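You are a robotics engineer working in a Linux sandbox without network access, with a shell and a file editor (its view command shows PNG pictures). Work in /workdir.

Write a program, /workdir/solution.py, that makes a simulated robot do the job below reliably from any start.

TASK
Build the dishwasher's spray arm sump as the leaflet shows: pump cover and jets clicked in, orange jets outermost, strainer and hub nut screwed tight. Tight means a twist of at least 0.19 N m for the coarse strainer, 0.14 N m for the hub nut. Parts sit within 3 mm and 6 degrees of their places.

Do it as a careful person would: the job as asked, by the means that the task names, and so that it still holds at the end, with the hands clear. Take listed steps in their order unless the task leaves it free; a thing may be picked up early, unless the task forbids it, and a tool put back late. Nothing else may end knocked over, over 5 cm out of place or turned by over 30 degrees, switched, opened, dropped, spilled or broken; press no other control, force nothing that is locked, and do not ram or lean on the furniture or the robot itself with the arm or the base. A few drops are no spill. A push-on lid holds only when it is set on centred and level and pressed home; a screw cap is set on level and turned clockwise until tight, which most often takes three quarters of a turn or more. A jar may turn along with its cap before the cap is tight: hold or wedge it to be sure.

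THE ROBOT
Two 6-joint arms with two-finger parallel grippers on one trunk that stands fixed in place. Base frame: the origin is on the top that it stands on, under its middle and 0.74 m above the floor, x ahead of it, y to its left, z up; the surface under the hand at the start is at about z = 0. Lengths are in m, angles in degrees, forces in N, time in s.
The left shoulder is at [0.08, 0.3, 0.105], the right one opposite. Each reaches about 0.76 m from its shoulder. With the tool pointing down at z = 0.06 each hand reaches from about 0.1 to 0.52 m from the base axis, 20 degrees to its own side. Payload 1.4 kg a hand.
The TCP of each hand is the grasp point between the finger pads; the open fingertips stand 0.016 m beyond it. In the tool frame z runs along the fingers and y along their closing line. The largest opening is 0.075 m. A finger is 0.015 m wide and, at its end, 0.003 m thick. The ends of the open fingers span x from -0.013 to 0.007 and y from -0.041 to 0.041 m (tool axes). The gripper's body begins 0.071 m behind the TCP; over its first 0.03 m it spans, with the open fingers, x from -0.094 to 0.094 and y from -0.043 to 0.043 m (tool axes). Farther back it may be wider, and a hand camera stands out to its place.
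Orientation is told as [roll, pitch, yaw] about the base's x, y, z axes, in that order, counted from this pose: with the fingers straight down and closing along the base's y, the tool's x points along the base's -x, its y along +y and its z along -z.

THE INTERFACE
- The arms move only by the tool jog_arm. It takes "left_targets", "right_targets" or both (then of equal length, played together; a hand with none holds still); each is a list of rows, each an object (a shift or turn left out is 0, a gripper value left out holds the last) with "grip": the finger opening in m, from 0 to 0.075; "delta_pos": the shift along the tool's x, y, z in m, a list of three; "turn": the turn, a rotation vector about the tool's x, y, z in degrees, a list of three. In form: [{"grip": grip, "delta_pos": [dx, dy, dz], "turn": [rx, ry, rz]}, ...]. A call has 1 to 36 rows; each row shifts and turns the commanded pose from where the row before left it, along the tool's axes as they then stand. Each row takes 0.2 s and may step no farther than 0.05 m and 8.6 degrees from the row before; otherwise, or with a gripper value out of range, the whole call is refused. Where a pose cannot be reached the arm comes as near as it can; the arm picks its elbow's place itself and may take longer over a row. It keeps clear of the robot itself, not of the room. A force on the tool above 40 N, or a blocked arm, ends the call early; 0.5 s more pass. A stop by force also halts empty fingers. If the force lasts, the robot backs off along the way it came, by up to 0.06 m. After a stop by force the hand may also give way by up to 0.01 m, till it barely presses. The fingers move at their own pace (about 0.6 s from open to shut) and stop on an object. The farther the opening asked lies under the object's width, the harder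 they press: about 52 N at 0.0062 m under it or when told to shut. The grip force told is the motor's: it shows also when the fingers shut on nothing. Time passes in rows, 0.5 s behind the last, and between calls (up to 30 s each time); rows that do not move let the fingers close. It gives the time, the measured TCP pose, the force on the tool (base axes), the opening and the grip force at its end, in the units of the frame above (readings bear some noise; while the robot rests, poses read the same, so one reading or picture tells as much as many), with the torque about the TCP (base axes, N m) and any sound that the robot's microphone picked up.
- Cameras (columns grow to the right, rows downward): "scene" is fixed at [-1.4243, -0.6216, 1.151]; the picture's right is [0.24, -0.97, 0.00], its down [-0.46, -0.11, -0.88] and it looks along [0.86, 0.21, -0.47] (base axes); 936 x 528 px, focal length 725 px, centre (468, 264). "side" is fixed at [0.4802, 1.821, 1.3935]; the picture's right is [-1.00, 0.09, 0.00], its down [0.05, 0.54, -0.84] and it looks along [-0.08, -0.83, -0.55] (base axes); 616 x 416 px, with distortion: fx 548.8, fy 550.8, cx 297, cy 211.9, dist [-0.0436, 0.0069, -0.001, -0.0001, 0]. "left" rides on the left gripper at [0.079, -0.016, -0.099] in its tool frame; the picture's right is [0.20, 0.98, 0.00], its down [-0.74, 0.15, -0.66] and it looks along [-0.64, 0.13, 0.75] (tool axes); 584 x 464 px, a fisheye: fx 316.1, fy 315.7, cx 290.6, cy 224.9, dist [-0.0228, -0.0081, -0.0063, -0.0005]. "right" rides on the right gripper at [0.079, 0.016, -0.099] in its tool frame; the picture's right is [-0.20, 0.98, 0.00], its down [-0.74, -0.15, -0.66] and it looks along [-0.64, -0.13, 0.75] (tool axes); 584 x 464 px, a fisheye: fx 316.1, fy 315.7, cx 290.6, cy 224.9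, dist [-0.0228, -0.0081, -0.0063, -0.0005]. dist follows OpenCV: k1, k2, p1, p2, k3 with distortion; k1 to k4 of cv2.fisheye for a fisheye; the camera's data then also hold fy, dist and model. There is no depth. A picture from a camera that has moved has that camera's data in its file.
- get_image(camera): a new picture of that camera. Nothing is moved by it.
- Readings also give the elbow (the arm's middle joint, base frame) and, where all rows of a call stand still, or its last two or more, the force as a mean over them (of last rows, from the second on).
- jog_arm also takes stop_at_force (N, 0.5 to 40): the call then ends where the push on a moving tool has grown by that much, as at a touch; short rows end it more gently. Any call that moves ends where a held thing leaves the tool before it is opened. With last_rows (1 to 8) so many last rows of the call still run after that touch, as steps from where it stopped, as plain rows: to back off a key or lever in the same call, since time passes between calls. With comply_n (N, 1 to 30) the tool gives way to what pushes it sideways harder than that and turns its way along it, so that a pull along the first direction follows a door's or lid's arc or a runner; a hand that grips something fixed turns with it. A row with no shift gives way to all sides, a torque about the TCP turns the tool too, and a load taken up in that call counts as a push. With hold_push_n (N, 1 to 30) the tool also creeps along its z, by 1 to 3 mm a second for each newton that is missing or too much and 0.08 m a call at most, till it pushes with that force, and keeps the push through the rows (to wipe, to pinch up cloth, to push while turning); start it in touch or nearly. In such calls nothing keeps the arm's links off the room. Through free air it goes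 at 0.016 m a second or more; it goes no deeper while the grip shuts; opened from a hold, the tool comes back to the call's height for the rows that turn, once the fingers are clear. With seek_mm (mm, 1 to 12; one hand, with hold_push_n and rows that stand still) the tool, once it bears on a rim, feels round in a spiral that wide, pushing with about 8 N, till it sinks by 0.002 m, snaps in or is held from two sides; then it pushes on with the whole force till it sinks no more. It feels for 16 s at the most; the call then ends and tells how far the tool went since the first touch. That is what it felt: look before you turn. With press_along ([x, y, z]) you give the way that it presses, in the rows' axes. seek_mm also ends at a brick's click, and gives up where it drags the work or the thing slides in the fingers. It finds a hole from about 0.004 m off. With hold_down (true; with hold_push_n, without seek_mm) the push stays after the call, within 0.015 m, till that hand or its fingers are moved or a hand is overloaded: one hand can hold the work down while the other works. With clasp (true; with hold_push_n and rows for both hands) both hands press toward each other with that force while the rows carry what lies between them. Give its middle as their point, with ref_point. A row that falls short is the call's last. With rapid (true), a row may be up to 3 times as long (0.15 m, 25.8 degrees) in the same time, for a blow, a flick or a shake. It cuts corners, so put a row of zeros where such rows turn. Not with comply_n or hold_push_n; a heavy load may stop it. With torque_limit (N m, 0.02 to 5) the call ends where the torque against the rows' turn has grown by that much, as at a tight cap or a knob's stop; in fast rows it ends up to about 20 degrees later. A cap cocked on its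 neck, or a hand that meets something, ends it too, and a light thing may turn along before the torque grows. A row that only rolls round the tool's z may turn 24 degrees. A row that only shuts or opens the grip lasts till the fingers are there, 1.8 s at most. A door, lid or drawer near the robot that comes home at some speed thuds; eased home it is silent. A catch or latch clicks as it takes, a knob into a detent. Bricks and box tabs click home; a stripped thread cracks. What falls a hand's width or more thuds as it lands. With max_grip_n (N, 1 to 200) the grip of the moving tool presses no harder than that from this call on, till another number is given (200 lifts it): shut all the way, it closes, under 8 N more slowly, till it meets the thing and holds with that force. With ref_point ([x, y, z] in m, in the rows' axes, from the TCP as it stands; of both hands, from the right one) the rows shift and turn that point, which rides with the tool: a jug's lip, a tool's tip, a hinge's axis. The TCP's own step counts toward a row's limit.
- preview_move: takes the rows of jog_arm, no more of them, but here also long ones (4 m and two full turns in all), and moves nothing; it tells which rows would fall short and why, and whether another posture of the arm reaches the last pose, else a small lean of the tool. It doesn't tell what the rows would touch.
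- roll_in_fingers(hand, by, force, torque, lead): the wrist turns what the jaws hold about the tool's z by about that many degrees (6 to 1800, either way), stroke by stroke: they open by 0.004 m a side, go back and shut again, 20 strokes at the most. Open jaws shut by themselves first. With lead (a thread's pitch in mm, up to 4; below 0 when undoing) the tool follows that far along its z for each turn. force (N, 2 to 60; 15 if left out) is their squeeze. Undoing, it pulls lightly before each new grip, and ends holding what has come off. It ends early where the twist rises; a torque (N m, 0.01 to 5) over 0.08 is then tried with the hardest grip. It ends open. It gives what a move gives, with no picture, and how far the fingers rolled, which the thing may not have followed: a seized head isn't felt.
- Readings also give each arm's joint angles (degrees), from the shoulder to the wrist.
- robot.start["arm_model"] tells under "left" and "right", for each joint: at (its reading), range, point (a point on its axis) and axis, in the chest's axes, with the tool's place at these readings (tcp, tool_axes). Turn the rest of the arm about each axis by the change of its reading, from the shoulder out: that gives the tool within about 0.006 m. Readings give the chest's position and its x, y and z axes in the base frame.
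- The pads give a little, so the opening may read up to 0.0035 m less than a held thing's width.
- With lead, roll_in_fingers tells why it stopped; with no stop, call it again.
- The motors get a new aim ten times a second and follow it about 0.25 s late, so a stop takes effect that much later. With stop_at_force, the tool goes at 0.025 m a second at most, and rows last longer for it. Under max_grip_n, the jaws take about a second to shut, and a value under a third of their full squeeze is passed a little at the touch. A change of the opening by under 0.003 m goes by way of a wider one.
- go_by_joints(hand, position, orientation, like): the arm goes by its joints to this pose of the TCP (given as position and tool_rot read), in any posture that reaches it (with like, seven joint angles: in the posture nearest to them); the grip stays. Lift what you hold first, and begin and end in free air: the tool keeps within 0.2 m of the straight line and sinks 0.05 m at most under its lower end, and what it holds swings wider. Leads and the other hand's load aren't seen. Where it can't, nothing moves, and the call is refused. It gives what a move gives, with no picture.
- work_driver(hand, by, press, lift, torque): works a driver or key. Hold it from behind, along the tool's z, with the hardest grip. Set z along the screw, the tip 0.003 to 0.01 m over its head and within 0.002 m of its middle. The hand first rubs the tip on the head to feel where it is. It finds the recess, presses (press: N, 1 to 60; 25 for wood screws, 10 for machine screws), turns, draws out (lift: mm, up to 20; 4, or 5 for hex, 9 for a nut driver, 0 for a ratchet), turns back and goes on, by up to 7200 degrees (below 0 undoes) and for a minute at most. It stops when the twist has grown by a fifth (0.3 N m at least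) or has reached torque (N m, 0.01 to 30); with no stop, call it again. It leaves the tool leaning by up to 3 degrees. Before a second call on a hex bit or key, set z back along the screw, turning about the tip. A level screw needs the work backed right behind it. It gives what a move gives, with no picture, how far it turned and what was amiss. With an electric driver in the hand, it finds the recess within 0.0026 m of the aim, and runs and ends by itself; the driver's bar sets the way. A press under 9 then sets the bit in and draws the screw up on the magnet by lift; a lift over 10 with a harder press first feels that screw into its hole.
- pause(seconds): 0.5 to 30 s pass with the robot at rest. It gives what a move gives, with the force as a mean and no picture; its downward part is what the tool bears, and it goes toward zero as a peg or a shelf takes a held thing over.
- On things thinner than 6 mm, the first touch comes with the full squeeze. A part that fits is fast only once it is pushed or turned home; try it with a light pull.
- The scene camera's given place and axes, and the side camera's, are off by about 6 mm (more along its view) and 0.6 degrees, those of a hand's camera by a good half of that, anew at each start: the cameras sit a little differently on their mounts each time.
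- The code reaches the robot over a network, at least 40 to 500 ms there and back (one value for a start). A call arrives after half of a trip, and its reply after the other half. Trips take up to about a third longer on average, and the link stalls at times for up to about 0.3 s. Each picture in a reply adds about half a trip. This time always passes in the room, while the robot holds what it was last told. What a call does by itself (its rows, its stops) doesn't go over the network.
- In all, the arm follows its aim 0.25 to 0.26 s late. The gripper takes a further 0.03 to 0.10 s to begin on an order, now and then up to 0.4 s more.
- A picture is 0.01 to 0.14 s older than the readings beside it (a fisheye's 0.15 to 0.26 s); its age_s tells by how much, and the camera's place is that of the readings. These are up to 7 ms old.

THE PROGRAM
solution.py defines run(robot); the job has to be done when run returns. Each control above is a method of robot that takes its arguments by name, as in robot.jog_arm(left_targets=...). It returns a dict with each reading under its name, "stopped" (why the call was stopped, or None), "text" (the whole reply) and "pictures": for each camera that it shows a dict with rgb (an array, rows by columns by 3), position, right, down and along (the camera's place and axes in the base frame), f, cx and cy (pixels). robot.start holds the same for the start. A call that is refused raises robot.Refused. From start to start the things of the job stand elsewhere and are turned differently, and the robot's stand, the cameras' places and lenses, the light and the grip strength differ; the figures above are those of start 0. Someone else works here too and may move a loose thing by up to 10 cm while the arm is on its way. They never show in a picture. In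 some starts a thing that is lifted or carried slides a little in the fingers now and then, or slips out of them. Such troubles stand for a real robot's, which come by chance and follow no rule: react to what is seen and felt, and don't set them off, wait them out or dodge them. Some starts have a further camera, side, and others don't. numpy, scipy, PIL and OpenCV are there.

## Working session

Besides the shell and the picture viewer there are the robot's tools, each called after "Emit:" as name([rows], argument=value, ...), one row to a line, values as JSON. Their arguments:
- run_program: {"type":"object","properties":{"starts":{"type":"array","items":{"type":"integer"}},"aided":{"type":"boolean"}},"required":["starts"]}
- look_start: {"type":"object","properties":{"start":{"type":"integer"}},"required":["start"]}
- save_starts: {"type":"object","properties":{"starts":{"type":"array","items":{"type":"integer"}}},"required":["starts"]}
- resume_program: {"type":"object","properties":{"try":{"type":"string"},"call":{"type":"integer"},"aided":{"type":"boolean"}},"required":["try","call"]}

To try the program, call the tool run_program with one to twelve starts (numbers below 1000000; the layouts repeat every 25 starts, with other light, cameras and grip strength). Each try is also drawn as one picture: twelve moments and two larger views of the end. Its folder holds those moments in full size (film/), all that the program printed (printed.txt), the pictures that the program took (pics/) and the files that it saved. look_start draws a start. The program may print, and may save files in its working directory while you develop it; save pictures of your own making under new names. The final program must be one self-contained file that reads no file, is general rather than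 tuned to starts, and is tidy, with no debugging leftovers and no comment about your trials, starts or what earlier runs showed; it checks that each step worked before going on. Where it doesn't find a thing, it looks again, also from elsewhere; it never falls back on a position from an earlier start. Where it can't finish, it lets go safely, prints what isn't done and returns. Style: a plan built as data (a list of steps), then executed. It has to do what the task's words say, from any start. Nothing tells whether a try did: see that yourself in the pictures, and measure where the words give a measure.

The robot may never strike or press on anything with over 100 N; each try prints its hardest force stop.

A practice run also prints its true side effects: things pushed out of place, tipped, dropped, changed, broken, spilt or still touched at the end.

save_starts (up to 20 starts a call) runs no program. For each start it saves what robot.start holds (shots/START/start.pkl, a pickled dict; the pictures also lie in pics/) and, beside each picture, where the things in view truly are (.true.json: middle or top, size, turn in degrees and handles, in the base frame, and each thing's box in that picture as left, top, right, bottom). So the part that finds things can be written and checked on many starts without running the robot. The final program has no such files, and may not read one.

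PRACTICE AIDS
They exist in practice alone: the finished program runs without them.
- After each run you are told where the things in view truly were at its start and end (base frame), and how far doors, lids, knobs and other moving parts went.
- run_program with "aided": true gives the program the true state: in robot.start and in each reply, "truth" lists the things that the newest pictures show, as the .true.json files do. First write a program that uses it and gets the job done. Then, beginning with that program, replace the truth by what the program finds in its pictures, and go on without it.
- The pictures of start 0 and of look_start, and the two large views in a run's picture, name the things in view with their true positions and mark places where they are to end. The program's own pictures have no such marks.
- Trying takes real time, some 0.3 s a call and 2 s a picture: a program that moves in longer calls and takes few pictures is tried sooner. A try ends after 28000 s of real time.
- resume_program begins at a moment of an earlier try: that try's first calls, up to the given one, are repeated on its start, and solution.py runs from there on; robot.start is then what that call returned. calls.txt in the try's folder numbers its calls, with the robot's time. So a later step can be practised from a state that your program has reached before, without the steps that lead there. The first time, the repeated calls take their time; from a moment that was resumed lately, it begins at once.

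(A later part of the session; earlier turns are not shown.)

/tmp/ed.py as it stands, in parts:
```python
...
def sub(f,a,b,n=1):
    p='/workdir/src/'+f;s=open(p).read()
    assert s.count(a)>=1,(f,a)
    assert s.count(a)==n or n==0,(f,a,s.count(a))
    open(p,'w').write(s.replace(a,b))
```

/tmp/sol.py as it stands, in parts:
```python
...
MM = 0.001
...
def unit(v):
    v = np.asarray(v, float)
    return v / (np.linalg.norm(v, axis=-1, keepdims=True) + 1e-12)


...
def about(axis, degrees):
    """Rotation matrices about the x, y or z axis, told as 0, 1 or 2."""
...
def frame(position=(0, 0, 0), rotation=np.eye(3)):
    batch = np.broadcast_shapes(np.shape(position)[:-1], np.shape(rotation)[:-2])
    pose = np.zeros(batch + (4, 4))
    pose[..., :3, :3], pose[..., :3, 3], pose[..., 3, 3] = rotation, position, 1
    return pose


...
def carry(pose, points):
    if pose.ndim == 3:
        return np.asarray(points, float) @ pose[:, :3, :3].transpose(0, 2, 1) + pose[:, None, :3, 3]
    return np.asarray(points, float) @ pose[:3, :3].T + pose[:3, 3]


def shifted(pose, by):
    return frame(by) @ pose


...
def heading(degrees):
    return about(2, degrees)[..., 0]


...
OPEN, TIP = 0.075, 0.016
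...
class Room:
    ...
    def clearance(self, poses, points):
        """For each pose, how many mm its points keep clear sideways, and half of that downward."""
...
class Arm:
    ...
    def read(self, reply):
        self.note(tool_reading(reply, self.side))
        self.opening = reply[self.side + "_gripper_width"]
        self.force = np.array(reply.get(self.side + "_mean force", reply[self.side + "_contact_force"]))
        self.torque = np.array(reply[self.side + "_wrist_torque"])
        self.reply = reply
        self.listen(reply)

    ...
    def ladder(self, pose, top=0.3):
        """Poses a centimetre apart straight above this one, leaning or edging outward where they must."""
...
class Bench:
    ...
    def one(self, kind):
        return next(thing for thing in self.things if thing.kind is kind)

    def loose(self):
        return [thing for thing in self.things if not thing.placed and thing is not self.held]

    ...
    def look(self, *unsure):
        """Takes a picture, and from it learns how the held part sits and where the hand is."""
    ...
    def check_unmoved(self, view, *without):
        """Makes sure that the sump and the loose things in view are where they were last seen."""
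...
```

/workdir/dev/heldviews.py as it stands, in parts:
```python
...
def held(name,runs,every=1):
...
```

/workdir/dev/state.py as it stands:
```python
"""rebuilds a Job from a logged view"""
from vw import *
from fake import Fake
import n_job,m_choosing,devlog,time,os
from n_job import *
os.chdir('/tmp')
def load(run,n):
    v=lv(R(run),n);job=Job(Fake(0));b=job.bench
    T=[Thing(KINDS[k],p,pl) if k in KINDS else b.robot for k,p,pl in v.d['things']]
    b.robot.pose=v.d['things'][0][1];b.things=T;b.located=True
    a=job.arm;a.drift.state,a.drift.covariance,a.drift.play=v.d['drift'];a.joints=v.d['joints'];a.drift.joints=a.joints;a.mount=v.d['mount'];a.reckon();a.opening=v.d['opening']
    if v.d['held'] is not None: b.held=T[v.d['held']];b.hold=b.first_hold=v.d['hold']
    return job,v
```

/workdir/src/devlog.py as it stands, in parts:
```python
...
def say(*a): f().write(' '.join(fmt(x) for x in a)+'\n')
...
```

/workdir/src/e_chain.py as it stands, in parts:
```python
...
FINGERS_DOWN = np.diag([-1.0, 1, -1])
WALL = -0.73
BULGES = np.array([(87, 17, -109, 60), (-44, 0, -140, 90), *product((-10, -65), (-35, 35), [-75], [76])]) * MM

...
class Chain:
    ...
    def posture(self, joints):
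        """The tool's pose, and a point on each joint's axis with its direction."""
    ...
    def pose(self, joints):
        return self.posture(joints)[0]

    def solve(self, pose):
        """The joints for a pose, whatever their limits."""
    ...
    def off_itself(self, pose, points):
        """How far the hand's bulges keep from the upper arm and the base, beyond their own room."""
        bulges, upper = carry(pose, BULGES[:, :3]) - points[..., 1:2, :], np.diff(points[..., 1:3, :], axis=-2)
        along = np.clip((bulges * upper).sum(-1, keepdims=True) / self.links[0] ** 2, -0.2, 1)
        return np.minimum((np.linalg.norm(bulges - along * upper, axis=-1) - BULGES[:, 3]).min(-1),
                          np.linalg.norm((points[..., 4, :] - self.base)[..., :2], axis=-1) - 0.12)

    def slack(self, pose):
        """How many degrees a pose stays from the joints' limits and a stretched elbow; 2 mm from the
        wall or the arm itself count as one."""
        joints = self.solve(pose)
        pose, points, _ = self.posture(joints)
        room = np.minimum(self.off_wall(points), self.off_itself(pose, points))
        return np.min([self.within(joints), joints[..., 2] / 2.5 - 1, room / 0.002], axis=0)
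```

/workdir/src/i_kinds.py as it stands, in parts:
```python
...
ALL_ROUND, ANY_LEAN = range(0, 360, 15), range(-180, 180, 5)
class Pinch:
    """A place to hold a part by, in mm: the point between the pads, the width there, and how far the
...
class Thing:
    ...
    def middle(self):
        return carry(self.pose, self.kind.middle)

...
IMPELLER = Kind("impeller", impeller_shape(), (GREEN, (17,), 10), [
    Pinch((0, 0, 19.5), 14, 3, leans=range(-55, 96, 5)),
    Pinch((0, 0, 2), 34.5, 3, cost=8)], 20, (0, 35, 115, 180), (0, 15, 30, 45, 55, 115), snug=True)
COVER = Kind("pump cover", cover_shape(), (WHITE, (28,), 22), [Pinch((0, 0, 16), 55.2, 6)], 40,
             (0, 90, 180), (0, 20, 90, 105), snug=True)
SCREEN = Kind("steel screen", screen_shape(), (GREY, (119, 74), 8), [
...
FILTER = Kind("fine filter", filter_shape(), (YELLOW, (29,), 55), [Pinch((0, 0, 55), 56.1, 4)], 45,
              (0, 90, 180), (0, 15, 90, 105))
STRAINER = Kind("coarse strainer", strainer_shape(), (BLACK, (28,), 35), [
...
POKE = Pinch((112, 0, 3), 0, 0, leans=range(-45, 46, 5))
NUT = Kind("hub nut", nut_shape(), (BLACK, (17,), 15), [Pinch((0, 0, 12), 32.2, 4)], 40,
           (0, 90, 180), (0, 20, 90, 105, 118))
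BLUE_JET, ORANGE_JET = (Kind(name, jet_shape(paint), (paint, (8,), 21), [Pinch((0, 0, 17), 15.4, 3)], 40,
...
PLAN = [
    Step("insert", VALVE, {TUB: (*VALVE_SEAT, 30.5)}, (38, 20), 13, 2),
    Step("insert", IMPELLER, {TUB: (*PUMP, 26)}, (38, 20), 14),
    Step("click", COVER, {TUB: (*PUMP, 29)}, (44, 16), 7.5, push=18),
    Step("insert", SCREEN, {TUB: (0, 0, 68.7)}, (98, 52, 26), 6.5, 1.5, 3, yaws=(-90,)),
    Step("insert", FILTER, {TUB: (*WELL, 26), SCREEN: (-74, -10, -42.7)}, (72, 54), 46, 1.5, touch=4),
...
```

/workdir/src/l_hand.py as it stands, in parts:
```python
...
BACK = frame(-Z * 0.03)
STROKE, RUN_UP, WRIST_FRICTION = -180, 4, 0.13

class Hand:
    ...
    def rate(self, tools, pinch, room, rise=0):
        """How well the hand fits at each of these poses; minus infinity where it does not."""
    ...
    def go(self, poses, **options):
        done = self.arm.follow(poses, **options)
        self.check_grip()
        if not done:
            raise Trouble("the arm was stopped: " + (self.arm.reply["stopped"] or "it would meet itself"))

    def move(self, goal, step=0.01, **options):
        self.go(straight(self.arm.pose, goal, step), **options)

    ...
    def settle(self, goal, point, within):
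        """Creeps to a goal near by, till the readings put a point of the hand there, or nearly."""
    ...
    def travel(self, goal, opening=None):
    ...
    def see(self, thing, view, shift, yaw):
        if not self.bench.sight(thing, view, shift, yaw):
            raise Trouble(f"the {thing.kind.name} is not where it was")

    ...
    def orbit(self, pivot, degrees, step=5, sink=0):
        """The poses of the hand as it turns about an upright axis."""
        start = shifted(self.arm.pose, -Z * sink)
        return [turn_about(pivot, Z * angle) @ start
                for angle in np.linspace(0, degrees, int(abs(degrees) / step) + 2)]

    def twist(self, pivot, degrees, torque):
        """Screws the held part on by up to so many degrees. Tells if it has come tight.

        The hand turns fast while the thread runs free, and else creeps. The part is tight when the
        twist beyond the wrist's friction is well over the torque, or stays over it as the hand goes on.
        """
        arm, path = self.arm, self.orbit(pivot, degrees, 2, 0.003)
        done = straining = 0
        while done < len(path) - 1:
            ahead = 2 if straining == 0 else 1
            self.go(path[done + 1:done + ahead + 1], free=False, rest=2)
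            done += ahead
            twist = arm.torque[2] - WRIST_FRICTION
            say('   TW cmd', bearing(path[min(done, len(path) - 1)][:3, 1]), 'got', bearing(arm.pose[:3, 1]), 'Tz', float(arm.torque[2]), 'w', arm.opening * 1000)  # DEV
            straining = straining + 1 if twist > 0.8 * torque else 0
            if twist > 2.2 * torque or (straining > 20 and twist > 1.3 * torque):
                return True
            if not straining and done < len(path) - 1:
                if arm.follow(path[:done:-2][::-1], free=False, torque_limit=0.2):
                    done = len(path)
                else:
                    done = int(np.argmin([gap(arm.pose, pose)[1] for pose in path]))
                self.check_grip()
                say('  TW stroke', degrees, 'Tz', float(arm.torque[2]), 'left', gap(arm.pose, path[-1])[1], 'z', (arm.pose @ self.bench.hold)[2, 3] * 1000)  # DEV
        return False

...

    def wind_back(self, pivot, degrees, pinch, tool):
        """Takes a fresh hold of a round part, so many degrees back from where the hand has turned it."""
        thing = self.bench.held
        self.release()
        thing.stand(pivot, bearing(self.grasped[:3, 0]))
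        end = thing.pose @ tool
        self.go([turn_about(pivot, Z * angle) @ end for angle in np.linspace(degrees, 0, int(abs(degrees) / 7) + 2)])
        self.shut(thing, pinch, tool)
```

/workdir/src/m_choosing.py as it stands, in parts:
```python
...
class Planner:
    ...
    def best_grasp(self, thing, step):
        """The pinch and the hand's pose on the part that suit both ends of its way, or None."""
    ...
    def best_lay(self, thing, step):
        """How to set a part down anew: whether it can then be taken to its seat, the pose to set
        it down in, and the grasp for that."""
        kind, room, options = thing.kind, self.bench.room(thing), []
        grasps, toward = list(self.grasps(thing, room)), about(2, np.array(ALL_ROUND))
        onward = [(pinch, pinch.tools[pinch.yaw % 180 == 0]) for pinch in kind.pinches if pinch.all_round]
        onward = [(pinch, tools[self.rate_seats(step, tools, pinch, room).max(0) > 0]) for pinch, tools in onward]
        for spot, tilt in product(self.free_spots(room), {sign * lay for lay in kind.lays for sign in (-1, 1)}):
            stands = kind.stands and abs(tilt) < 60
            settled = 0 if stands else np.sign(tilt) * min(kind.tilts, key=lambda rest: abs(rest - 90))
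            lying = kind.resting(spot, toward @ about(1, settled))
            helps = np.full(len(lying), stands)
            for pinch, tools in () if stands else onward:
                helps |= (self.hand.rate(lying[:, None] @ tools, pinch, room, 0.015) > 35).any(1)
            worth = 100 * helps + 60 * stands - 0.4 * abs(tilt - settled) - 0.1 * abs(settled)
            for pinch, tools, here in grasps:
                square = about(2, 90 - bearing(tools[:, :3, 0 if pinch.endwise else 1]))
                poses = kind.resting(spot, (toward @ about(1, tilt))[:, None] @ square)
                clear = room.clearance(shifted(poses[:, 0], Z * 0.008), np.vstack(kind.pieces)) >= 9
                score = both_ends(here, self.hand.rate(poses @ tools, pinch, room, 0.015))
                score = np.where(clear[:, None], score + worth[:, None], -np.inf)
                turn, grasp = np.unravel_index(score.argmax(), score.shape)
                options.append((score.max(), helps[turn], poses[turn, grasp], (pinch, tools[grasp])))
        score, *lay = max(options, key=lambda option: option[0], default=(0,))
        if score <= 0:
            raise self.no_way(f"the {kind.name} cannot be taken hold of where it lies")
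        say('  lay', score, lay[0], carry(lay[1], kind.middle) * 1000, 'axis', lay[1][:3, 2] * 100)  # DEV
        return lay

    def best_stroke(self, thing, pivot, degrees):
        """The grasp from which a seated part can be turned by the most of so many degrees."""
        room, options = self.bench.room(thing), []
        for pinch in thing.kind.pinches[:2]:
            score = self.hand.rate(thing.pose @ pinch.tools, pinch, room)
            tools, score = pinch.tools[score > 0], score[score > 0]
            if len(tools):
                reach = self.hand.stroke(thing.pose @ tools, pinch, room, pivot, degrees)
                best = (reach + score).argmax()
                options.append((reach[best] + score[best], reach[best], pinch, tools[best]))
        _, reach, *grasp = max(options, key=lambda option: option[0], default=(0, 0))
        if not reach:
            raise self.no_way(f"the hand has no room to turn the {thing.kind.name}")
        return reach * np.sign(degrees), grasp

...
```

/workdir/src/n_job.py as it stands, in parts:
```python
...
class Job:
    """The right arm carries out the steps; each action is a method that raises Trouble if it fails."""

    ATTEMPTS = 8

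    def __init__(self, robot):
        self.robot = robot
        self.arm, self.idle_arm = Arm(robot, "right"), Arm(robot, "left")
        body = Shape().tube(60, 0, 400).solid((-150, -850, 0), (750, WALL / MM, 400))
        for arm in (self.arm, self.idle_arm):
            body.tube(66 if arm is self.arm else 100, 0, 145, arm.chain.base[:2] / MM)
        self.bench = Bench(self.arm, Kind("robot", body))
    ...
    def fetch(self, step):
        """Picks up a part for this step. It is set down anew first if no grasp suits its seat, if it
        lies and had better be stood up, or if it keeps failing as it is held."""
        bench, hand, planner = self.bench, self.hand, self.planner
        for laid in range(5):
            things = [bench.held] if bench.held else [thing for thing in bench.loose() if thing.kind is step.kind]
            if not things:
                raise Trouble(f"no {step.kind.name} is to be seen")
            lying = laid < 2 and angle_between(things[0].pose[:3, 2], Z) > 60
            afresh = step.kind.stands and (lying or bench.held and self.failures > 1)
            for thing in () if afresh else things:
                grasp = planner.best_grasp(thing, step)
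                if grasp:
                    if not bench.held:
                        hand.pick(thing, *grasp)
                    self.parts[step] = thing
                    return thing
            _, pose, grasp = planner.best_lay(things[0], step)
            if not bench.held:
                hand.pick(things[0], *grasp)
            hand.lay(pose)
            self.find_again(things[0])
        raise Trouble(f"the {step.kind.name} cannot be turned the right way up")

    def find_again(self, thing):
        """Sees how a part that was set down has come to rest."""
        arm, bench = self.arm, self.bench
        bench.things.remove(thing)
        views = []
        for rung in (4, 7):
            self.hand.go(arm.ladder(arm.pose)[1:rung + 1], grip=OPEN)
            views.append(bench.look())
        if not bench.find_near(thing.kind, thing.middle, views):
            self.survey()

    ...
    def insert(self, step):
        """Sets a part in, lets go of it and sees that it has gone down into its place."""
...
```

```bash
cd /workdir; sed -n 244,295p runs/026_start215/dev.txt | cut -c1-230; ls runs/026_start215/pics/*right.png | sed 's/.*\///' | tr '\n' ' '
```

```text
grasp impeller width 14.00 tool z [-20.4 19.4 -96.0] joints [-14.2 -1.7 117.2 78.8 7.9 3.0]
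    c71 r t127 [206.5 -315.2 128.8] w20.8 g0 F [3.2 -1.7 1.8] T[0.01 -0.04 -0.08] lag [-1.0 -1.1 1.1 0.5 -1.1 1.5]  
  look 72 0.73 992 moved [2.8 -1.0 -0.9] [-0.1 -0.6 0.1] resid [0.0 -0.0 -0.3] 
  sight impeller 0.68 56 by [0.6 0.3 0.8] [-0.3 -2.0 -0.9] at [201.8 -311.4 21.9] TRUE [209.0 -314.0 20.0] tilt 49 yaw 148.0 err [-7.8 2.4 1.2]
    c73 r t130 [199.8 -315.8 61.4] w20.8 g0 F [-0.4 1.2 2.2] T[0.06 0.07 0.03] lag [-0.5 0.7 0.5 -0.5 -0.6 0.8]  
  look 74 0.69 538 moved [0.5 0.0 -0.7] [-0.1 -0.1 0.1] resid [0.0 0.1 -0.2] 
  sight impeller 0.58 41 by [-0.4 0.2 0.5] [0.1 -1.5 0.3] at [201.4 -311.2 22.4] TRUE [209.0 -314.0 20.0] tilt 49 yaw 148.0 err [-7.2 2.6 1.9]
  miss [0.4 -0.7 -2.6 0.3 -1.7 -0.3] way [-1.0 1.0 1.0 -1.0 -1.0 1.0] fr [4.3 8.4 9.0 8.3 7.1 8.0]
    c75 r t132 [198.7 -314.8 45.4] w20.8 g0 F [3.6 0.4 1.3] T[-0.04 0.08 -0.03] lag [-0.5 -0.9 1.4 -1.3 0.6 0.8]  
  look 76 0.65 428 moved [0.3 -0.0 -0.1] [-0.1 -0.1 -0.0] resid [0.0 0.1 -0.1] 
  sight impeller 0.65 46 by [-0.1 0.2 -0.1] [0.3 -0.7 0.1] at [201.3 -311.0 22.3] TRUE [209.0 -314.0 20.0] tilt 49 yaw 148.0 err [-7.6 2.8 2.4]
  miss [-1.4 1.9 -4.9 0.5 -1.0 0.1] way [-1.0 -1.0 1.0 -1.0 1.0 1.0] fr [4.3 8.5 9.0 8.3 6.9 8.0]
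    c77 r t134 [199.1 -315.0 45.2] w20.8 g0 F [3.7 -0.3 0.0] T[-0.05 0.13 -0.06] lag [-0.5 -1.6 2.6 -2.5 1.4 1.1]  
  miss [-1.2 2.0 -5.0 0.5 -1.1 0.1] way [-1.0 -1.0 1.0 -1.0 1.0 1.0] fr [4.3 8.5 9.0 8.3 6.9 8.0]
    c78 r t135 [199.0 -315.0 45.1] w20.8 g0 F [4.0 -0.7 0.7] T[-0.07 0.12 -0.04] lag [-0.4 -1.6 2.5 -2.5 1.3 1.1]  
  miss [-1.1 1.9 -4.9 0.5 -1.1 0.1] way [-1.0 -1.0 1.0 -1.0 1.0 1.0] fr [4.3 8.5 9.0 8.3 6.9 8.0]
    c79 r t136 [198.9 -315.0 45.1] w20.8 g0 F [3.9 -0.8 1.6] T[-0.03 0.07 -0.05] lag [-0.4 -1.6 2.5 -2.5 1.3 1.1]  
  miss [-1.0 1.9 -4.9 0.5 -1.1 0.1] way [-1.0 -1.0 1.0 -1.0 1.0 1.0] fr [4.3 8.5 9.0 8.3 6.9 8.0]
    c80 r t138 [198.8 -314.9 45.1] w20.8 g0 F [4.1 0.2 -0.1] T[-0.04 0.11 -0.02] lag [-0.4 -1.5 2.4 -2.4 1.3 1.1]  
  miss [-0.9 1.9 -4.9 0.5 -1.0 0.1] way [-1.0 -1.0 1.0 -1.0 1.0 1.0] fr [4.3 8.5 9.0 8.3 6.9 8.0]
    c81 r t139 [198.7 -314.9 45.0] w20.8 g0 F [3.5 -0.3 0.5] T[-0.06 0.09 -0.04] lag [-0.4 -1.5 2.4 -2.4 1.3 1.1]  
  miss [-0.8 1.9 -4.8 0.5 -1.0 0.1] way [-1.0 -1.0 1.0 -1.0 1.0 1.0] fr [4.3 8.5 9.0 8.3 6.9 8.0]
    c82 r t141 [198.6 -314.9 45.0] w20.8 g0 F [4.2 -0.8 1.3] T[-0.07 0.08 -0.07] lag [-0.4 -1.5 2.4 -2.4 1.3 1.1]  
  miss [-0.7 1.9 -4.8 0.5 -1.0 0.1] way [-1.0 -1.0 1.0 -1.0 1.0 1.0] fr [4.3 8.5 9.0 8.3 6.9 8.0]
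    c83 r t142 [198.6 -314.9 44.9] w20.8 g0 F [3.9 -0.1 0.4] T[-0.01 0.13 -0.03] lag [-0.4 -1.5 2.4 -2.4 1.3 1.2]  
  miss [-0.7 1.9 -4.7 0.5 -1.0 0.1] way [-1.0 -1.0 1.0 -1.0 1.0 1.0] fr [4.3 8.5 9.0 8.3 6.9 8.0]
    c84 r t144 [198.5 -314.9 44.9] w20.8 g0 F [3.1 1.3 0.0] T[-0.05 0.08 -0.03] lag [-0.4 -1.4 2.4 -2.4 1.3 1.1]  
    c85 r t145 [199.9 -316.2 50.9] w20.8 g0 F [0.8 1.1 -2.8] T[0.01 -0.05 -0.03] lag [-0.4 -0.6 -1.1 1.2 -0.6 0.9]  
  miss [-0.9 1.2 -1.0 0.5 -0.6 0.3] way [-1.0 -1.0 -1.0 1.0 -1.0 1.0] fr [4.3 8.5 9.0 8.3 6.9 8.0]
  look 86 0.66 469 moved [0.8 0.1 -0.2] [0.0 -0.2 0.0] resid [0.0 0.1 -0.2] 
  sight impeller 0.63 45 by [0.1 -0.0 0.0] [0.4 -0.2 0.2] at [201.4 -311.0 22.4] TRUE [209.0 -314.0 20.0] tilt 49 yaw 148.0 err [-7.7 3.0 2.3]
  miss [-2.7 3.2 -10.6 0.9 -0.6 0.5] way [-1.0 -1.0 -1.0 1.0 -1.0 1.0] fr [4.3 8.5 9.0 8.3 6.9 8.0]
    c87 r t147 [199.8 -314.8 46.6] w20.8 g0 F [2.0 -0.6 0.2] T[-0.05 0.06 -0.10] lag [-0.3 -0.6 2.2 -2.0 0.9 1.0]  
  miss [-2.1 1.6 -6.4 0.4 -0.2 0.1] way [-1.0 -1.0 1.0 -1.0 1.0 1.0] fr [4.3 8.5 11.2 10.5 7.0 8.0]
    c88 r t149 [199.7 -314.8 46.4] w20.8 g0 F [2.9 -0.4 1.0] T[-0.08 0.06 -0.05] lag [-0.4 -0.6 2.7 -2.6 1.1 1.1]  
  miss [-2.0 1.5 -6.3 0.4 -0.2 0.1] way [-1.0 -1.0 1.0 -1.0 1.0 1.0] fr [4.3 8.5 11.2 10.5 7.0 8.0]
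    c89 r t151 [199.6 -314.7 46.5] w20.8 g0 F [2.3 -0.5 0.1] T[-0.05 0.07 -0.06] lag [-0.3 -0.5 2.6 -2.6 1.1 1.0]  
  miss [-1.9 1.5 -6.3 0.4 -0.2 0.1] way [-1.0 -1.0 1.0 -1.0 1.0 1.0] fr [4.3 8.5 11.2 10.5 7.0 8.0]
    c90 r t152 [199.5 -314.7 46.4] w20.8 g0 F [2.1 -0.2 0.2] T[-0.05 0.04 -0.02] lag [-0.3 -0.5 2.6 -2.6 1.1 1.0]  
  miss [-1.7 1.5 -6.2 0.4 -0.3 0.1] way [-1.0 -1.0 1.0 -1.0 1.0 1.0] fr [4.3 8.5 11.2 10.5 7.0 8.0]
    c91 r t154 [199.5 -314.7 46.4] w20.8 g0 F [1.9 -0.7 -0.3] T[-0.06 0.07 -0.03] lag [-0.3 -0.5 2.6 -2.6 1.1 1.0]  
  miss [-1.7 1.5 -6.2 0.4 -0.3 0.1] way [-1.0 -1.0 1.0 -1.0 1.0 1.0] fr [4.3 8.5 11.2 10.5 7.0 8.0]
    c92 r t155 [199.3 -314.7 46.4] w20.8 g0 F [2.6 -0.2 1.0] T[-0.03 0.09 -0.03] lag [-0.4 -0.5 2.6 -2.6 1.1 1.1]  
  miss [-1.6 1.4 -6.2 0.4 -0.3 0.2] way [-1.0 -1.0 1.0 -1.0 1.0 1.0] fr [4.3 8.5 11.2 10.5 7.0 8.0]
    c93 r t157 [199.2 -314.6 46.3] w20.8 g0 F [2.0 -0.9 -0.5] T[-0.08 0.05 -0.07] lag [-0.4 -0.5 2.6 -2.6 1.1 1.0]  
  miss [-1.5 1.4 -6.1 0.4 -0.3 0.1] way [-1.0 -1.0 1.0 -1.0 1.0 1.0] fr [4.3 8.5 11.2 10.5 7.0 8.0]
    c94 r t159 [199.2 -314.6 46.3] w20.8 g0 F [1.8 -0.6 0.6] T[-0.01 0.11 -0.06] lag [-0.4 -0.5 2.6 -2.6 1.1 1.0]  
    c95 r t160 [201.4 -316.3 54.7] w20.8 g0 F [0.6 2.5 -2.4] T[0.00 -0.08 -0.06] lag [-0.5 -0.6 -0.6 0.7 -0.5 0.7]  
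  miss [-2.5 1.0 -4.7 0.5 0.2 -0.1] way [-1.0 -1.0 -1.0 1.0 -1.0 1.0] fr [4.3 8.5 11.2 10.5 7.0 8.0]
    c96 r t161 [199.9 -315.4 51.8] w20.8 g0 F [-3.8 -0.5 -1.8] T[-0.01 -0.06 -0.05] lag [0.0 0.9 -0.6 0.6 -0.5 1.0]  
  miss [-0.6 0.1 -2.0 -0.1 -1.3 -0.6] way [1.0 1.0 -1.0 1.0 -1.0 1.0] fr [3.8 8.2 11.2 10.5 7.0 8.0]
TROUBLE the fingers do not get round the impeller 
000_right.png 004_right.png 006_right.png 008_right.png 011_right.png 013_right.png 016_right.png 018_right.png 020_right.png 023_right.png 027_right.png 029_right.png 033_right.png 039_right.png 042_right.png 045_right.png 049_right.png 059_right.png 064_right.png 066_right.png 068_right.png 071_right.png 073_right.png 075_right.png 078_right.png 080_right.png 082_right.png 084_right.png 087_right.png 089_right.png 091_right.png 103_right.png 117_right.png 119_right.png 122_right.png 124_right.png 126_right.png 128_right.png 130_right.png 133_right.png 135_right.png 137_right.png 140_right.png 142_right.png 144_right.png 146_right.png 148_right.png 151_right.png 153_right.png 155_right.png 157_right.png 160_right.png 162_right.png 164_right.png 166_right.png 168_right.png 170_right.png 173_right.png 175_right.png 177_right.png 179_right.png 181_right.png 184_right.png 186_right.png 188_right.png 190_right.png 192_right.png 194_right.png 197_right.png 199_right.png 201_right.png 203_right.png 205_right.png 207_right.png 209_right.png 212_right.png 214_right.png 216_right.png 218_right.png 220_right.png 222_right.png 225_right.png 227_right.png 229_right.png 231_right.png 233_right.png 
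```

```bash
cd /workdir; python3 - <<'E'
import cv2,numpy as np
ims=[]
for n in (89,91,103):
    im=cv2.imread(f'runs/026_start215/pics/{n:03d}_right.png')
    im=(255*(im/255.)**.7).astype(np.uint8)
    ims.append(cv2.resize(im[150:370,190:400],None,fx=2.8,fy=2.8,interpolation=cv2.INTER_CUBIC))
cv2.imwrite('/tmp/last.png',np.hstack(ims))
E
```

```text
(no output)
```

View /tmp/last.png

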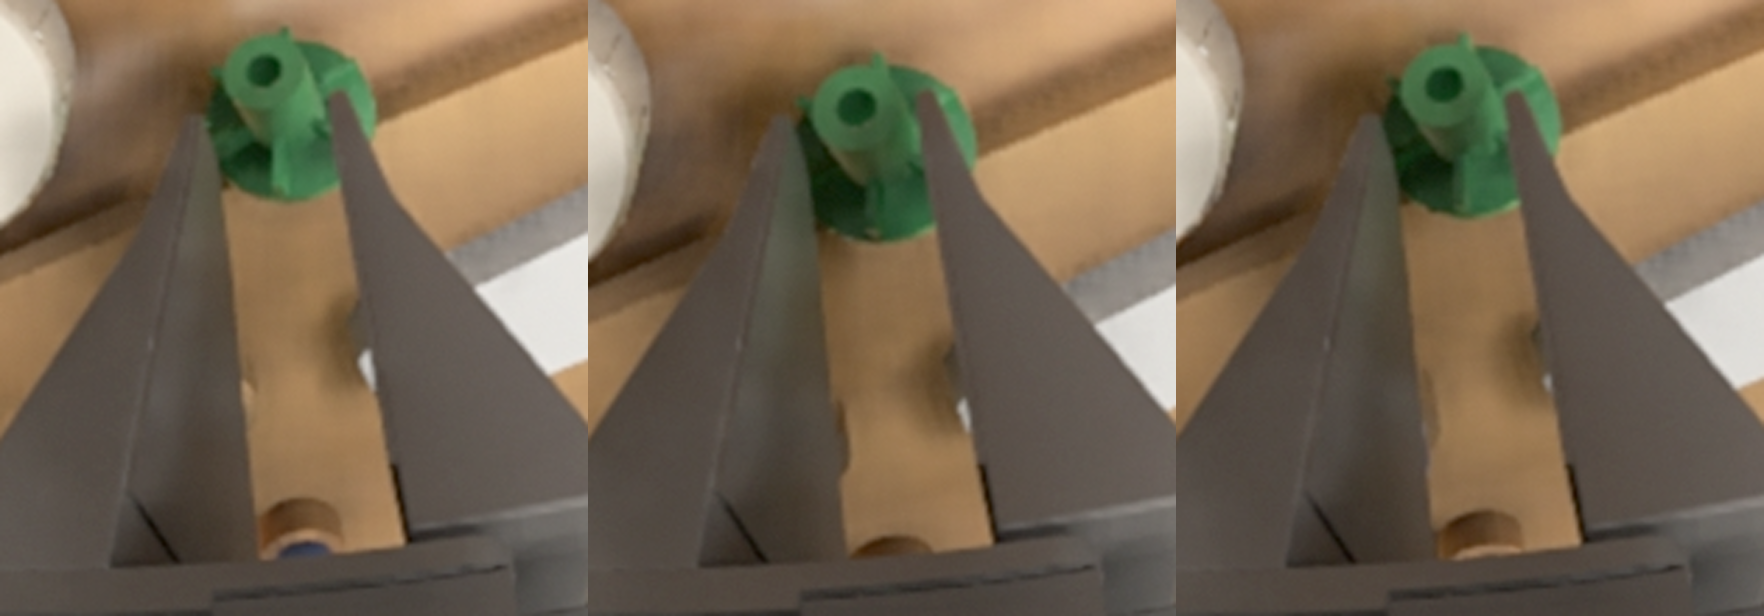

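```bash
cd /workdir; cat > /tmp/c.py <<'E'
import glob,re,numpy as np
R=[];S=[]
for f in sorted(glob.glob('/workdir/runs/02[126]*/dev.txt')):
    L=open(f).read().split('\n'); zs=[]; first=True; step=''
    for l in L:
        if l.startswith('====='): step=l
        m=re.match(r'    c\d+ r t\d+ \[\S+ \S+ (\S+)\]',l)
        if m: zs.append(float(m.group(1)))
        if l.startswith('   TW cmd') and first:
            z0=zs[-2]; R.append((zs[-1]-z0,f.split('/')[3],step[6:])); first=False
        if l.startswith('  TW stroke'): S.append((zs[-1]-z0,f.split('/')[3],step[6:]))
        if l.startswith(('  AFTER','=====')): first=True
for X in (R,S):
    X.sort(); print(len(X),np.percentile([r[0] for r in X],[1,10,50,90,99]).round(1)); print(*X[-8:],sep='\n')
E
python3 /tmp/c.py; cat /tmp/ed.py
```

```text
518 [-1.6 -0.7 -0.1  0.4  1.1]
(0.9000000000000057, '022_start193', 'screw hub nut 0')
(1.0, '022_start185', 'screw hub nut 0')
(1.0999999999999943, '021_start139', 'screw hub nut 0')
(1.0999999999999943, '022_start185', 'screw hub nut 0')
(1.200000000000017, '021_start135', 'screw hub nut 0')
(1.3000000000000114, '021_start139', 'screw hub nut 0')
(1.4000000000000057, '022_start185', 'screw hub nut 0')
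(1.8000000000000114, '022_start194', 'screw hub nut 0')
516 [-2.3 -1.3 -0.6  0.2  1.7]
(1.0, '026_start218', 'screw hub nut 5')
(1.3999999999999773, '022_start184', 'screw hub nut 0')
(1.7999999999999972, '021_start141', 'screw coarse strainer 0')
(2.0, '021_start176', 'screw coarse strainer 1')
(3.3999999999999915, '022_start198', 'screw coarse strainer 0')
(4.700000000000017, '021_start143', 'screw hub nut 0')
(5.099999999999994, '022_start179', 'screw coarse strainer 1')
(5.1000000000000085, '022_start192', 'screw coarse strainer 0')
import re
def sub(f,a,b,n=1):
    p='/workdir/src/'+f;s=open(p).read()
    assert s.count(a)>=1,(f,a)
    assert s.count(a)==n or n==0,(f,a,s.count(a))
    open(p,'w').write(s.replace(a,b))
```

```bash
cd /workdir; cat > /tmp/e1.py <<'E'
from ed import sub
# self clearance
sub('e_chain.py',"BULGES = np.array([(87, 17, -109, 60), (-44, 0, -140, 90), *product((-10, -65), (-35, 35), [-75], [76])]) * MM",
 "BULGES = np.array([(87, 17, -109, 64), (-44, 0, -140, 94), *product((-10, -65), (-35, 35), [-75], [80])]) * MM")
# kinds
sub('i_kinds.py',"""    Pinch((0, 0, 19.5), 14, 3, leans=range(-55, 96, 5)),
    Pinch((0, 0, 2), 34.5, 3, cost=8)], 20, (0, 35, 115, 180), (0, 15, 30, 45, 55, 115), snug=True)""",
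"""    Pinch((0, 0, 19.5), 14, 3, leans=range(-55, 96, 5)),
    Pinch((0, 0, 22), 14, 3, leans=(-60, -65), cost=10),
    Pinch((0, 0, 2), 34.5, 3, cost=8)], 20, (0, 35, 115, 180), (0, 15, 30, 45, 55, 115, 180), snug=True)""")
sub('i_kinds.py',"(0, 90, 180), (0, 20, 90, 105), snug=True)","(0, 90, 180), (0, 20, 90, 105, 180), snug=True)")
sub('i_kinds.py',"(0, 90, 180), (0, 15, 90, 105))","(0, 90, 180), (0, 15, 90, 105, 180))")
sub('i_kinds.py',"(0, 90, 180), (0, 20, 90, 105, 118))","(0, 90, 180), (0, 20, 90, 105, 118, 180))")
sub('m_choosing.py',"""            settled = 0 if stands else np.sign(tilt) * min(kind.tilts, key=lambda rest: abs(rest - 90))
""","""            flat = min(kind.tilts, key=lambda rest: abs(rest - max(abs(tilt), 90)))
            settled = 0 if stands else np.sign(tilt) * flat
""")
# shove
sub('m_choosing.py','''    def best_stroke(self''','''    def handiness(self, kind, pose, room):
        """The rating of the best grasp on a part in this pose; zero if there is none."""
        return max(0, *(self.hand.rate(pose @ pinch.tools, pinch, room, 0.015).max() - pinch.cost
                        for pinch in kind.pinches))

    def best_shove(self, thing):
        """Where the fingertips start from, and by which shift they shove a round part to a place at
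        which it is much easier to take hold of. None if there is no such place."""
        hand, kind, options = self.hand, thing.kind, []
        room, beside, body = self.bench.room(), self.bench.room(thing), np.vstack(kind.pieces)
        outline, wanted = carry(thing.pose, body), self.handiness(kind, thing.pose, beside) + 15
        low, top = outline[:, 2].min(), outline[:, 2].max()
        tip = np.append(thing.middle[:2], min(low + 0.006, (low + top) / 2))
        tools = frame(tip, POKE.tools[:, :3, :3]) @ frame(-Z * TIP)
        points = carry(tools, hand.arm.points(POKE.opening))
        for way in heading(np.array(ALL_ROUND)) if len(kind.patch[1]) == 1 else ():
            lead = np.where(points[..., 2] < top, points @ way, -np.inf).max(1)
            starts = shifted(tools, way * ((outline @ way).min() - lead - STAND_OFF)[:, None])
            score = hand.rate(starts, POKE, room, 0.03)
            for length in range(10, 101, 10):
                end, shift = shifted(thing.pose, way * length * MM), way * (length * MM + STAND_OFF)
                starts, score = starts[score > 0], score[score > 0]
                blocked = beside.clearance(shifted(end, Z * 0.003)[None], body)[0] < 0
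                if blocked or not len(starts) or end[0, 3] < 0.1:
                    break
                score = np.minimum(score, hand.rate(shifted(starts, shift), POKE, beside, 0.03))
                gain = self.handiness(kind, end, beside) - wanted if length % 30 == 10 else 0
                if gain > 0 and score.max() > 0:
                    options.append((gain + score.max() + length / 20, starts[score.argmax()], shift))
        say('  shoves', len(options), wanted, *[(o[0], *(o[2] * 1000), *o[1][:3, 2] * 100) for o in sorted(options, key=lambda o: -o[0])[:3]])  # DEV
        return max(options, key=lambda option: option[0])[1:] if options else None

    def best_stroke(self''')
sub('l_hand.py',"STROKE, RUN_UP, WRIST_FRICTION = -180, 4, 0.13","STROKE, RUN_UP, STAND_OFF, WRIST_FRICTION = -180, 4, 0.008, 0.13")
sub('l_hand.py','''    def wind_back(self''','''    def shove(self, thing, start, shift):
        """Slides a loose part along with the fingertips, and takes them up and away from it."""
        arm, bench, planned = self.arm, self.bench, thing.middle
        say('shove', thing.kind.name, shift * 1000, 'tool z', start[:3, 2] * 100, 'joints', arm.chain.solve(start))  # DEV
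        self.travel(arm.ladder(start)[:5][-1], POKE.opening)
        view = bench.look(thing)
        bench.check_unmoved(view, thing)
        self.see(thing, view, 0.004, 4)
        start = shifted(start, (thing.middle - planned) * [1, 1, 0])
        self.move(shifted(start, Z * 0.012), 0.006)
        self.settle(start, Z * TIP, (0.002, 0.002, 3, 4))
        self.move(shifted(start, shift), 0.004)
        thing.pose = shifted(thing.pose, shift - unit(shift) * STAND_OFF)
        self.go(arm.ladder(shifted(arm.pose, -unit(shift) * STAND_OFF))[:5])

    def wind_back(self''')
# twist guard
sub('l_hand.py','''        The hand turns fast while the thread runs free, and else creeps. The part is tight when the
        twist beyond the wrist's friction is well over the torque, or stays over it as the hand goes on.
        """
        arm, path = self.arm, self.orbit(pivot, degrees, 2, 0.003)
        done = straining = 0
''','''        The hand turns fast while the part runs free on its thread, and else creeps. It is tight when the
        twist beyond the wrist's friction is well over the torque, or stays over it as the hand goes on.
        """
        arm, path = self.arm, self.orbit(pivot, degrees, 2, 0.003)
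        done, straining, lifted = 0, 0, False
''')
sub('l_hand.py','''            self.go(path[done + 1:done + ahead + 1], free=False, rest=2)
            done += ahead
            twist = arm.torque[2] - WRIST_FRICTION
''','''            self.go(path[done + 1:done + ahead + 1], free=lifted, rest=2)
            done += ahead
            twist, lifted = arm.torque[2] - WRIST_FRICTION, arm.pose[2, 3] > path[0][2, 3] + 0.007
''')
sub('l_hand.py',"            if not straining and done < len(path) - 1:","            if not straining and not lifted and done < len(path) - 1:")
# job
sub('n_job.py',"ATTEMPTS = 8","ATTEMPTS = 10")
sub('n_job.py','''        lies and had better be stood up, or if it keeps failing as it is held."""
        bench, hand, planner = self.bench, self.hand, self.planner
        for laid in range(5):
''','''        lies and had better be stood up, or if it keeps failing as it is held."""
        bench, hand, planner = self.bench, self.hand, self.planner
        if self.failures > 1 and not bench.held:
            self.dislodge(step.kind)
        for laid in range(5):
''')
sub('n_job.py','''    def find_again(self, thing):
        """Sees how a part that was set down has come to rest."""''','''    def dislodge(self, kind):
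        """Shoves the next part of this kind into the open, if it lies where it is hard to get at."""
        thing = next((thing for thing in self.bench.loose() if thing.kind is kind), None)
        shove = thing and self.planner.best_shove(thing)
        if shove:
            self.hand.shove(thing, *shove)
            self.find_again(thing)

    def find_again(self, thing):
        """Sees how a part that was set down or shoved has come to rest."""''')
E
cd /tmp && python3 e1.py && cd /workdir && cat > /tmp/d.py <<'E'
import sys; sys.path.insert(0,'/workdir/dev')
from state import *
import devlog,glob
devlog.F=sys.stdout
for run,n,kind,st in (('026_start215',72,IMPELLER,1),('026_start218',None,NUT,8)):
    if n is None:
        L=open('/workdir/runs/%s/dev.txt'%run).read().split('\n')
        n=int([l for l in L[872:] if l.startswith('  look')][0].split()[1])
    job,v=load(run,n); b=job.bench; t=b.one(kind); print(run,n,t.middle*1000,t.pose[:3,2])
    for d in (0,2):
        job.hand.daring=d
        print('grasp',job.planner.best_grasp(t,PLAN[st]))
        try:
            h,pose,(pinch,tool)=job.planner.best_lay(t,PLAN[st]); c=job.arm.chain; j=c.solve(t.pose@tool); p,pts,_=c.posture(j)
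            print(' pinch',pinch.centre,pinch.opening,'j',j.round(),'self',c.off_itself(p,pts)*1000,'rate',job.hand.rate((t.pose@tool)[None],pinch,b.room(t),.015))
        except Trouble as e: print(e)
        t0=time.time(); s=job.planner.best_shove(t); print('shove',time.time()-t0, s and (s[0][:3,3]*1000,job.arm.chain.solve(s[0]).round()))
E
dev/py /tmp/d.py
```

```text
026_start215 72 [ 201.2 -311.6   21.2] [-0.7  0.   0.7]
  option 14.00 1 0 35.37 -inf
  option 14.00 5 0 15.94 -inf
grasp None
  lay 206.17 True [332.5 45.0 37.0] axis [48.3 -12.9 86.6]
 pinch [0. 0. 0.] 0.0271 j [ -3.   8. 111.  84.  -2.  -0.] self 10.703076090227178 rate [45.4]
  shoves 0 50.37
shove 0.4061884880065918 None
  option 14.00 3 0 22.15 -inf
grasp None
  lay 206.17 True [332.5 45.0 37.0] axis [48.3 -12.9 86.6]
 pinch [0. 0. 0.] 0.0271 j [ -3.   8. 111.  84.  -2.  -0.] self 10.703076090227178 rate [45.4]
  shoves 0 50.37
shove 0.4410531520843506 None
026_start218 389 [ 144.8 -296.6   10.8] [-0. -0. -1.]
grasp None
the hub nut cannot be taken hold of where it lies
  shoves 0 15
shove 0.4864015579223633 None
  option 32.20 1 0 16.29 -inf
grasp None
  lay 118.80 True [280.0 -285.0 35.4] axis [68.3 -68.3 -25.9]
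 pinch [0. 0. 0.] 0.039200000000000006 j [-15.   1. 126.  79.   5. -14.] self 2.0497018418040995 rate [28.3]
  shoves 0 15
shove 0.44986581802368164 None
```

```bash
cd /workdir; cat > /tmp/f.py <<'E'
import sys; sys.path.insert(0,'/workdir/dev')
from state import *
job,v=load('026_start218',389); b=job.bench; c=job.arm.chain; t=b.one(NUT); room=b.room(t)
np.set_printoptions(precision=1,suppress=True,linewidth=200)
print([(x.kind.name,(x.middle*1000).round()) for x in b.loose()])
def table(P,extra,label,k=8):
    slb=np.min([c.slack(P),c.slack(P@BACK),c.slack(shifted(P,Z*.015))],0); slb[P[:,2,2]>-.3]=-99
    opened=job.arm.points(0.04 if 'grasp' in label else 0.011)
    cl=room.clearance(P,opened)
    print(label)
    for i in np.argsort(-np.where(cl>=0,slb,-99))[:k]:
        j=c.solve(P[i]);pose,pts,_=c.posture(j)
        print('  ',extra[i],'slack %.1f'%slb[i],'clear',cl[i],'j',j.round(),'self %.0f'%(c.off_itself(pose,pts)*1000),'wrist r %.0f'%(np.linalg.norm((pts[4]-c.base)[:2])*1000),'z',P[i][:3,2]*100)
p=NUT.pinches[0]; table(t.pose@p.tools,p.yaw,'grasp')
G=np.array(list(product(range(0,360,10),range(-60,61,5),range(-50,51,5))))
Rm=about(2,G[:,0])@FINGERS_DOWN@about(1,G[:,1])@about(0,G[:,2])
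for tip in ((145,-297,8),(140,-325,6),(140,-270,6),(120,-297,6)):
    P=frame(np.array(tip)*MM,Rm)@frame(-Z*TIP); table(P,G,'tip %s'%(tip,),5)
    m=G[:,2]==0; table(P[m],G[m],' in-plane',3)
E
dev/py /tmp/f.py
```

```text
[('cup', array([ 237., -612.,   46.])), ('bottle', array([ 321., -619.,   64.])), ('hub nut', array([ 145., -297.,   11.])), ('blue jet', array([ 312., -456.,   35.])), ('blue jet', array([ 254., -454.,   35.])), ('blue jet', array([ 315., -360.,   34.])), ('blue jet', array([ 257., -357.,   35.])), ('orange jet', array([ 313., -408.,   34.])), ('orange jet', array([ 255., -406.,   35.]))]
grasp
   30 slack 1.0 clear 4 j [-15.   1. 126.  79.   5. -14.] self 2 wrist r 194 z [-38.5  19.4 -90.2]
   30 slack 0.1 clear 2 j [-14.  -5. 128.  77.   4. -15.] self 0 wrist r 182 z [-31.6  15.3 -93.6]
   45 slack -0.7 clear 2 j [-22.  -8. 130.  77.   6. -22.] self -1 wrist r 173 z [-26.2  22.4 -93.9]
   60 slack -3.6 clear 6 j [-33.  -5. 131.  77.  10. -26.] self -7 wrist r 173 z [-23.1  34.9 -90.8]
   285 slack -4.3 clear 0 j [ 47.   0. 131.  78. -13.  25.] self -8 wrist r 176 z [-14.8 -49.9 -85.4]
   285 slack -4.6 clear 0 j [ 48.   6. 129.  79. -15.  22.] self -9 wrist r 186 z [-16.6 -56.9 -80.5]
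   15 slack -4.9 clear 0 j [ -7.   2. 124.  79.   2.  -8.] self -10 wrist r 200 z [-42.7   9.3 -89.9]
   45 slack -5.2 clear 4 j [-20. -14. 132.  76.   5. -24.] self -10 wrist r 161 z [-20.4  16.5 -96.5]
tip (145, -297, 8)
   [340  20  25] slack 12.4 clear 0 j [ 12.   6. 122.  82. -11. -30.] self 25 wrist r 207 z [-43.6 -29.1 -85.2]
   [330  20  25] slack 12.3 clear 0 j [  6.   6. 122.  82.  -9. -34.] self 27 wrist r 209 z [-48.  -21.1 -85.2]
   [340  15  30] slack 11.6 clear 4 j [ 17.   5. 123.  82. -15. -37.] self 24 wrist r 204 z [-38.2 -39.3 -83.7]
   [330  20  20] slack 11.6 clear 4 j [  2.   3. 123.  81.  -7. -30.] self 24 wrist r 203 z [-44.9 -13.6 -88.3]
   [320  20  25] slack 11.6 clear 0 j [ -0.   6. 122.  83.  -7. -37.] self 24 wrist r 209 z [-50.9 -12.4 -85.2]
 in-plane
   [320  25   0] slack 3.5 clear 0 j [-22.  -1. 127.  78.   7. -16.] self 7 wrist r 189 z [-32.4  27.2 -90.6]
   [310  25   0] slack 1.9 clear 0 j [-28.  -3. 128.  78.   9. -20.] self 4 wrist r 182 z [-27.2  32.4 -90.6]
   [320  20   0] slack 1.8 clear 2 j [-21.  -7. 129.  77.   6. -18.] self 4 wrist r 176 z [-26.2  22.  -94. ]
tip (140, -325, 6)
   [330  15  30] slack 10.0 clear 0 j [  4.   4. 125.  81. -17. -34.] self 20 wrist r 198 z [-44.4 -32.1 -83.7]
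   [300  15  30] slack 9.9 clear 0 j [-14.   6. 122.  83. -11. -45.] self 21 wrist r 207 z [-54.5  -5.6 -83.7]
   [ 30  15 -30] slack 9.4 clear 0 j [-17.   6. 122.  83.  10.  46.] self 20 wrist r 207 z [-44.4  32.1 -83.7]
   [300  10  35] slack 9.2 clear 0 j [ -9.   7. 122.  84. -15. -52.] self 19 wrist r 208 z [-56.8 -16.4 -80.7]
   [300  20  20] slack 9.1 clear 2 j [-24.   3. 124.  81.  -5. -34.] self 19 wrist r 201 z [-45.7  10.7 -88.3]
 in-plane
   [290  30   0] slack 4.9 clear 2 j [-50.   3. 127.  79.  10. -18.] self 11 wrist r 192 z [-17.1  47.  -86.6]
   [280  35   0] slack 3.7 clear 4 j [-57.   7. 127.  79.  13. -19.] self 9 wrist r 194 z [-10.   56.5 -81.9]
   [300  25   0] slack 3.2 clear 6 j [-42.  -1. 127.  78.   7. -16.] self 6 wrist r 187 z [-21.1  36.6 -90.6]
tip (140, -270, 6)
   [350  20  20] slack 12.0 clear 2 j [ 21.   3. 123.  80.  -7. -30.] self 24 wrist r 203 z [-37.6 -28.1 -88.3]
   [ 0 15 30] slack 11.8 clear 0 j [ 37.   5. 124.  81. -16. -37.] self 24 wrist r 203 z [-22.4 -50.  -83.7]
   [350  15  30] slack 11.5 clear 0 j [ 31.   6. 123.  82. -14. -40.] self 24 wrist r 207 z [-30.8 -45.3 -83.7]
   [340  15  30] slack 10.8 clear 0 j [ 25.   6. 122.  83. -11. -44.] self 23 wrist r 209 z [-38.2 -39.3 -83.7]
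   [ 0 15 25] slack 10.8 clear 2 j [ 33.   1. 125.  80. -13. -33.] self 22 wrist r 197 z [-23.5 -42.3 -87.5]
 in-plane
   [340  25   0] slack 3.0 clear 6 j [ -3.  -1. 127.  78.   7. -15.] self 6 wrist r 190 z [-39.7  14.5 -90.6]
   [330  25   0] slack 2.8 clear 6 j [ -9.  -2. 128.  78.   9. -19.] self 6 wrist r 183 z [-36.6  21.1 -90.6]
   [340  20   0] slack 2.5 clear 4 j [ -2.  -7. 129.  77.   6. -17.] self 5 wrist r 177 z [-32.1  11.7 -94. ]
tip (120, -297, 6)
   [340  20  20] slack 0.5 clear 0 j [  9.  -3. 129.  80.  -8. -27.] self 1 wrist r 177 z [-41.9 -21.1 -88.3]
   [ 80   0 -45] slack -0.2 clear 0 j [  7.  10. 124.  89.  12.  78.] self 1 wrist r 196 z [-69.6  12.3 -70.7]
   [290   0  45] slack -0.2 clear 0 j [  2.  10. 124.  89. -13. -77.] self 1 wrist r 196 z [-66.4 -24.2 -70.7]
   [280   0  45] slack -0.3 clear 0 j [ -5.  10. 124.  90. -11. -79.] self 1 wrist r 195 z [-69.6 -12.3 -70.7]
   [ 70   0 -45] slack -0.4 clear 0 j [  0.  10. 124.  89.  14.  76.] self 1 wrist r 196 z [-66.4  24.2 -70.7]
 in-plane
   [  0 -60   0] slack -61.2 clear -1 j [ 178.   -9.  149.  100.   -2. -179.] self -58 wrist r 76 z [ 86.6   0.  -50. ]
   [  0 -55   0] slack -60.9 clear -1 j [ 177.  -19.  150.  104.   -2. -178.] self -64 wrist r 64 z [ 81.9   0.  -57.4]
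   [  0 -50   0] slack -60.5 clear -1 j [ 177.  -29.  150.  108.   -3. -178.] self -69 wrist r 51 z [ 76.6   0.  -64.3]
```

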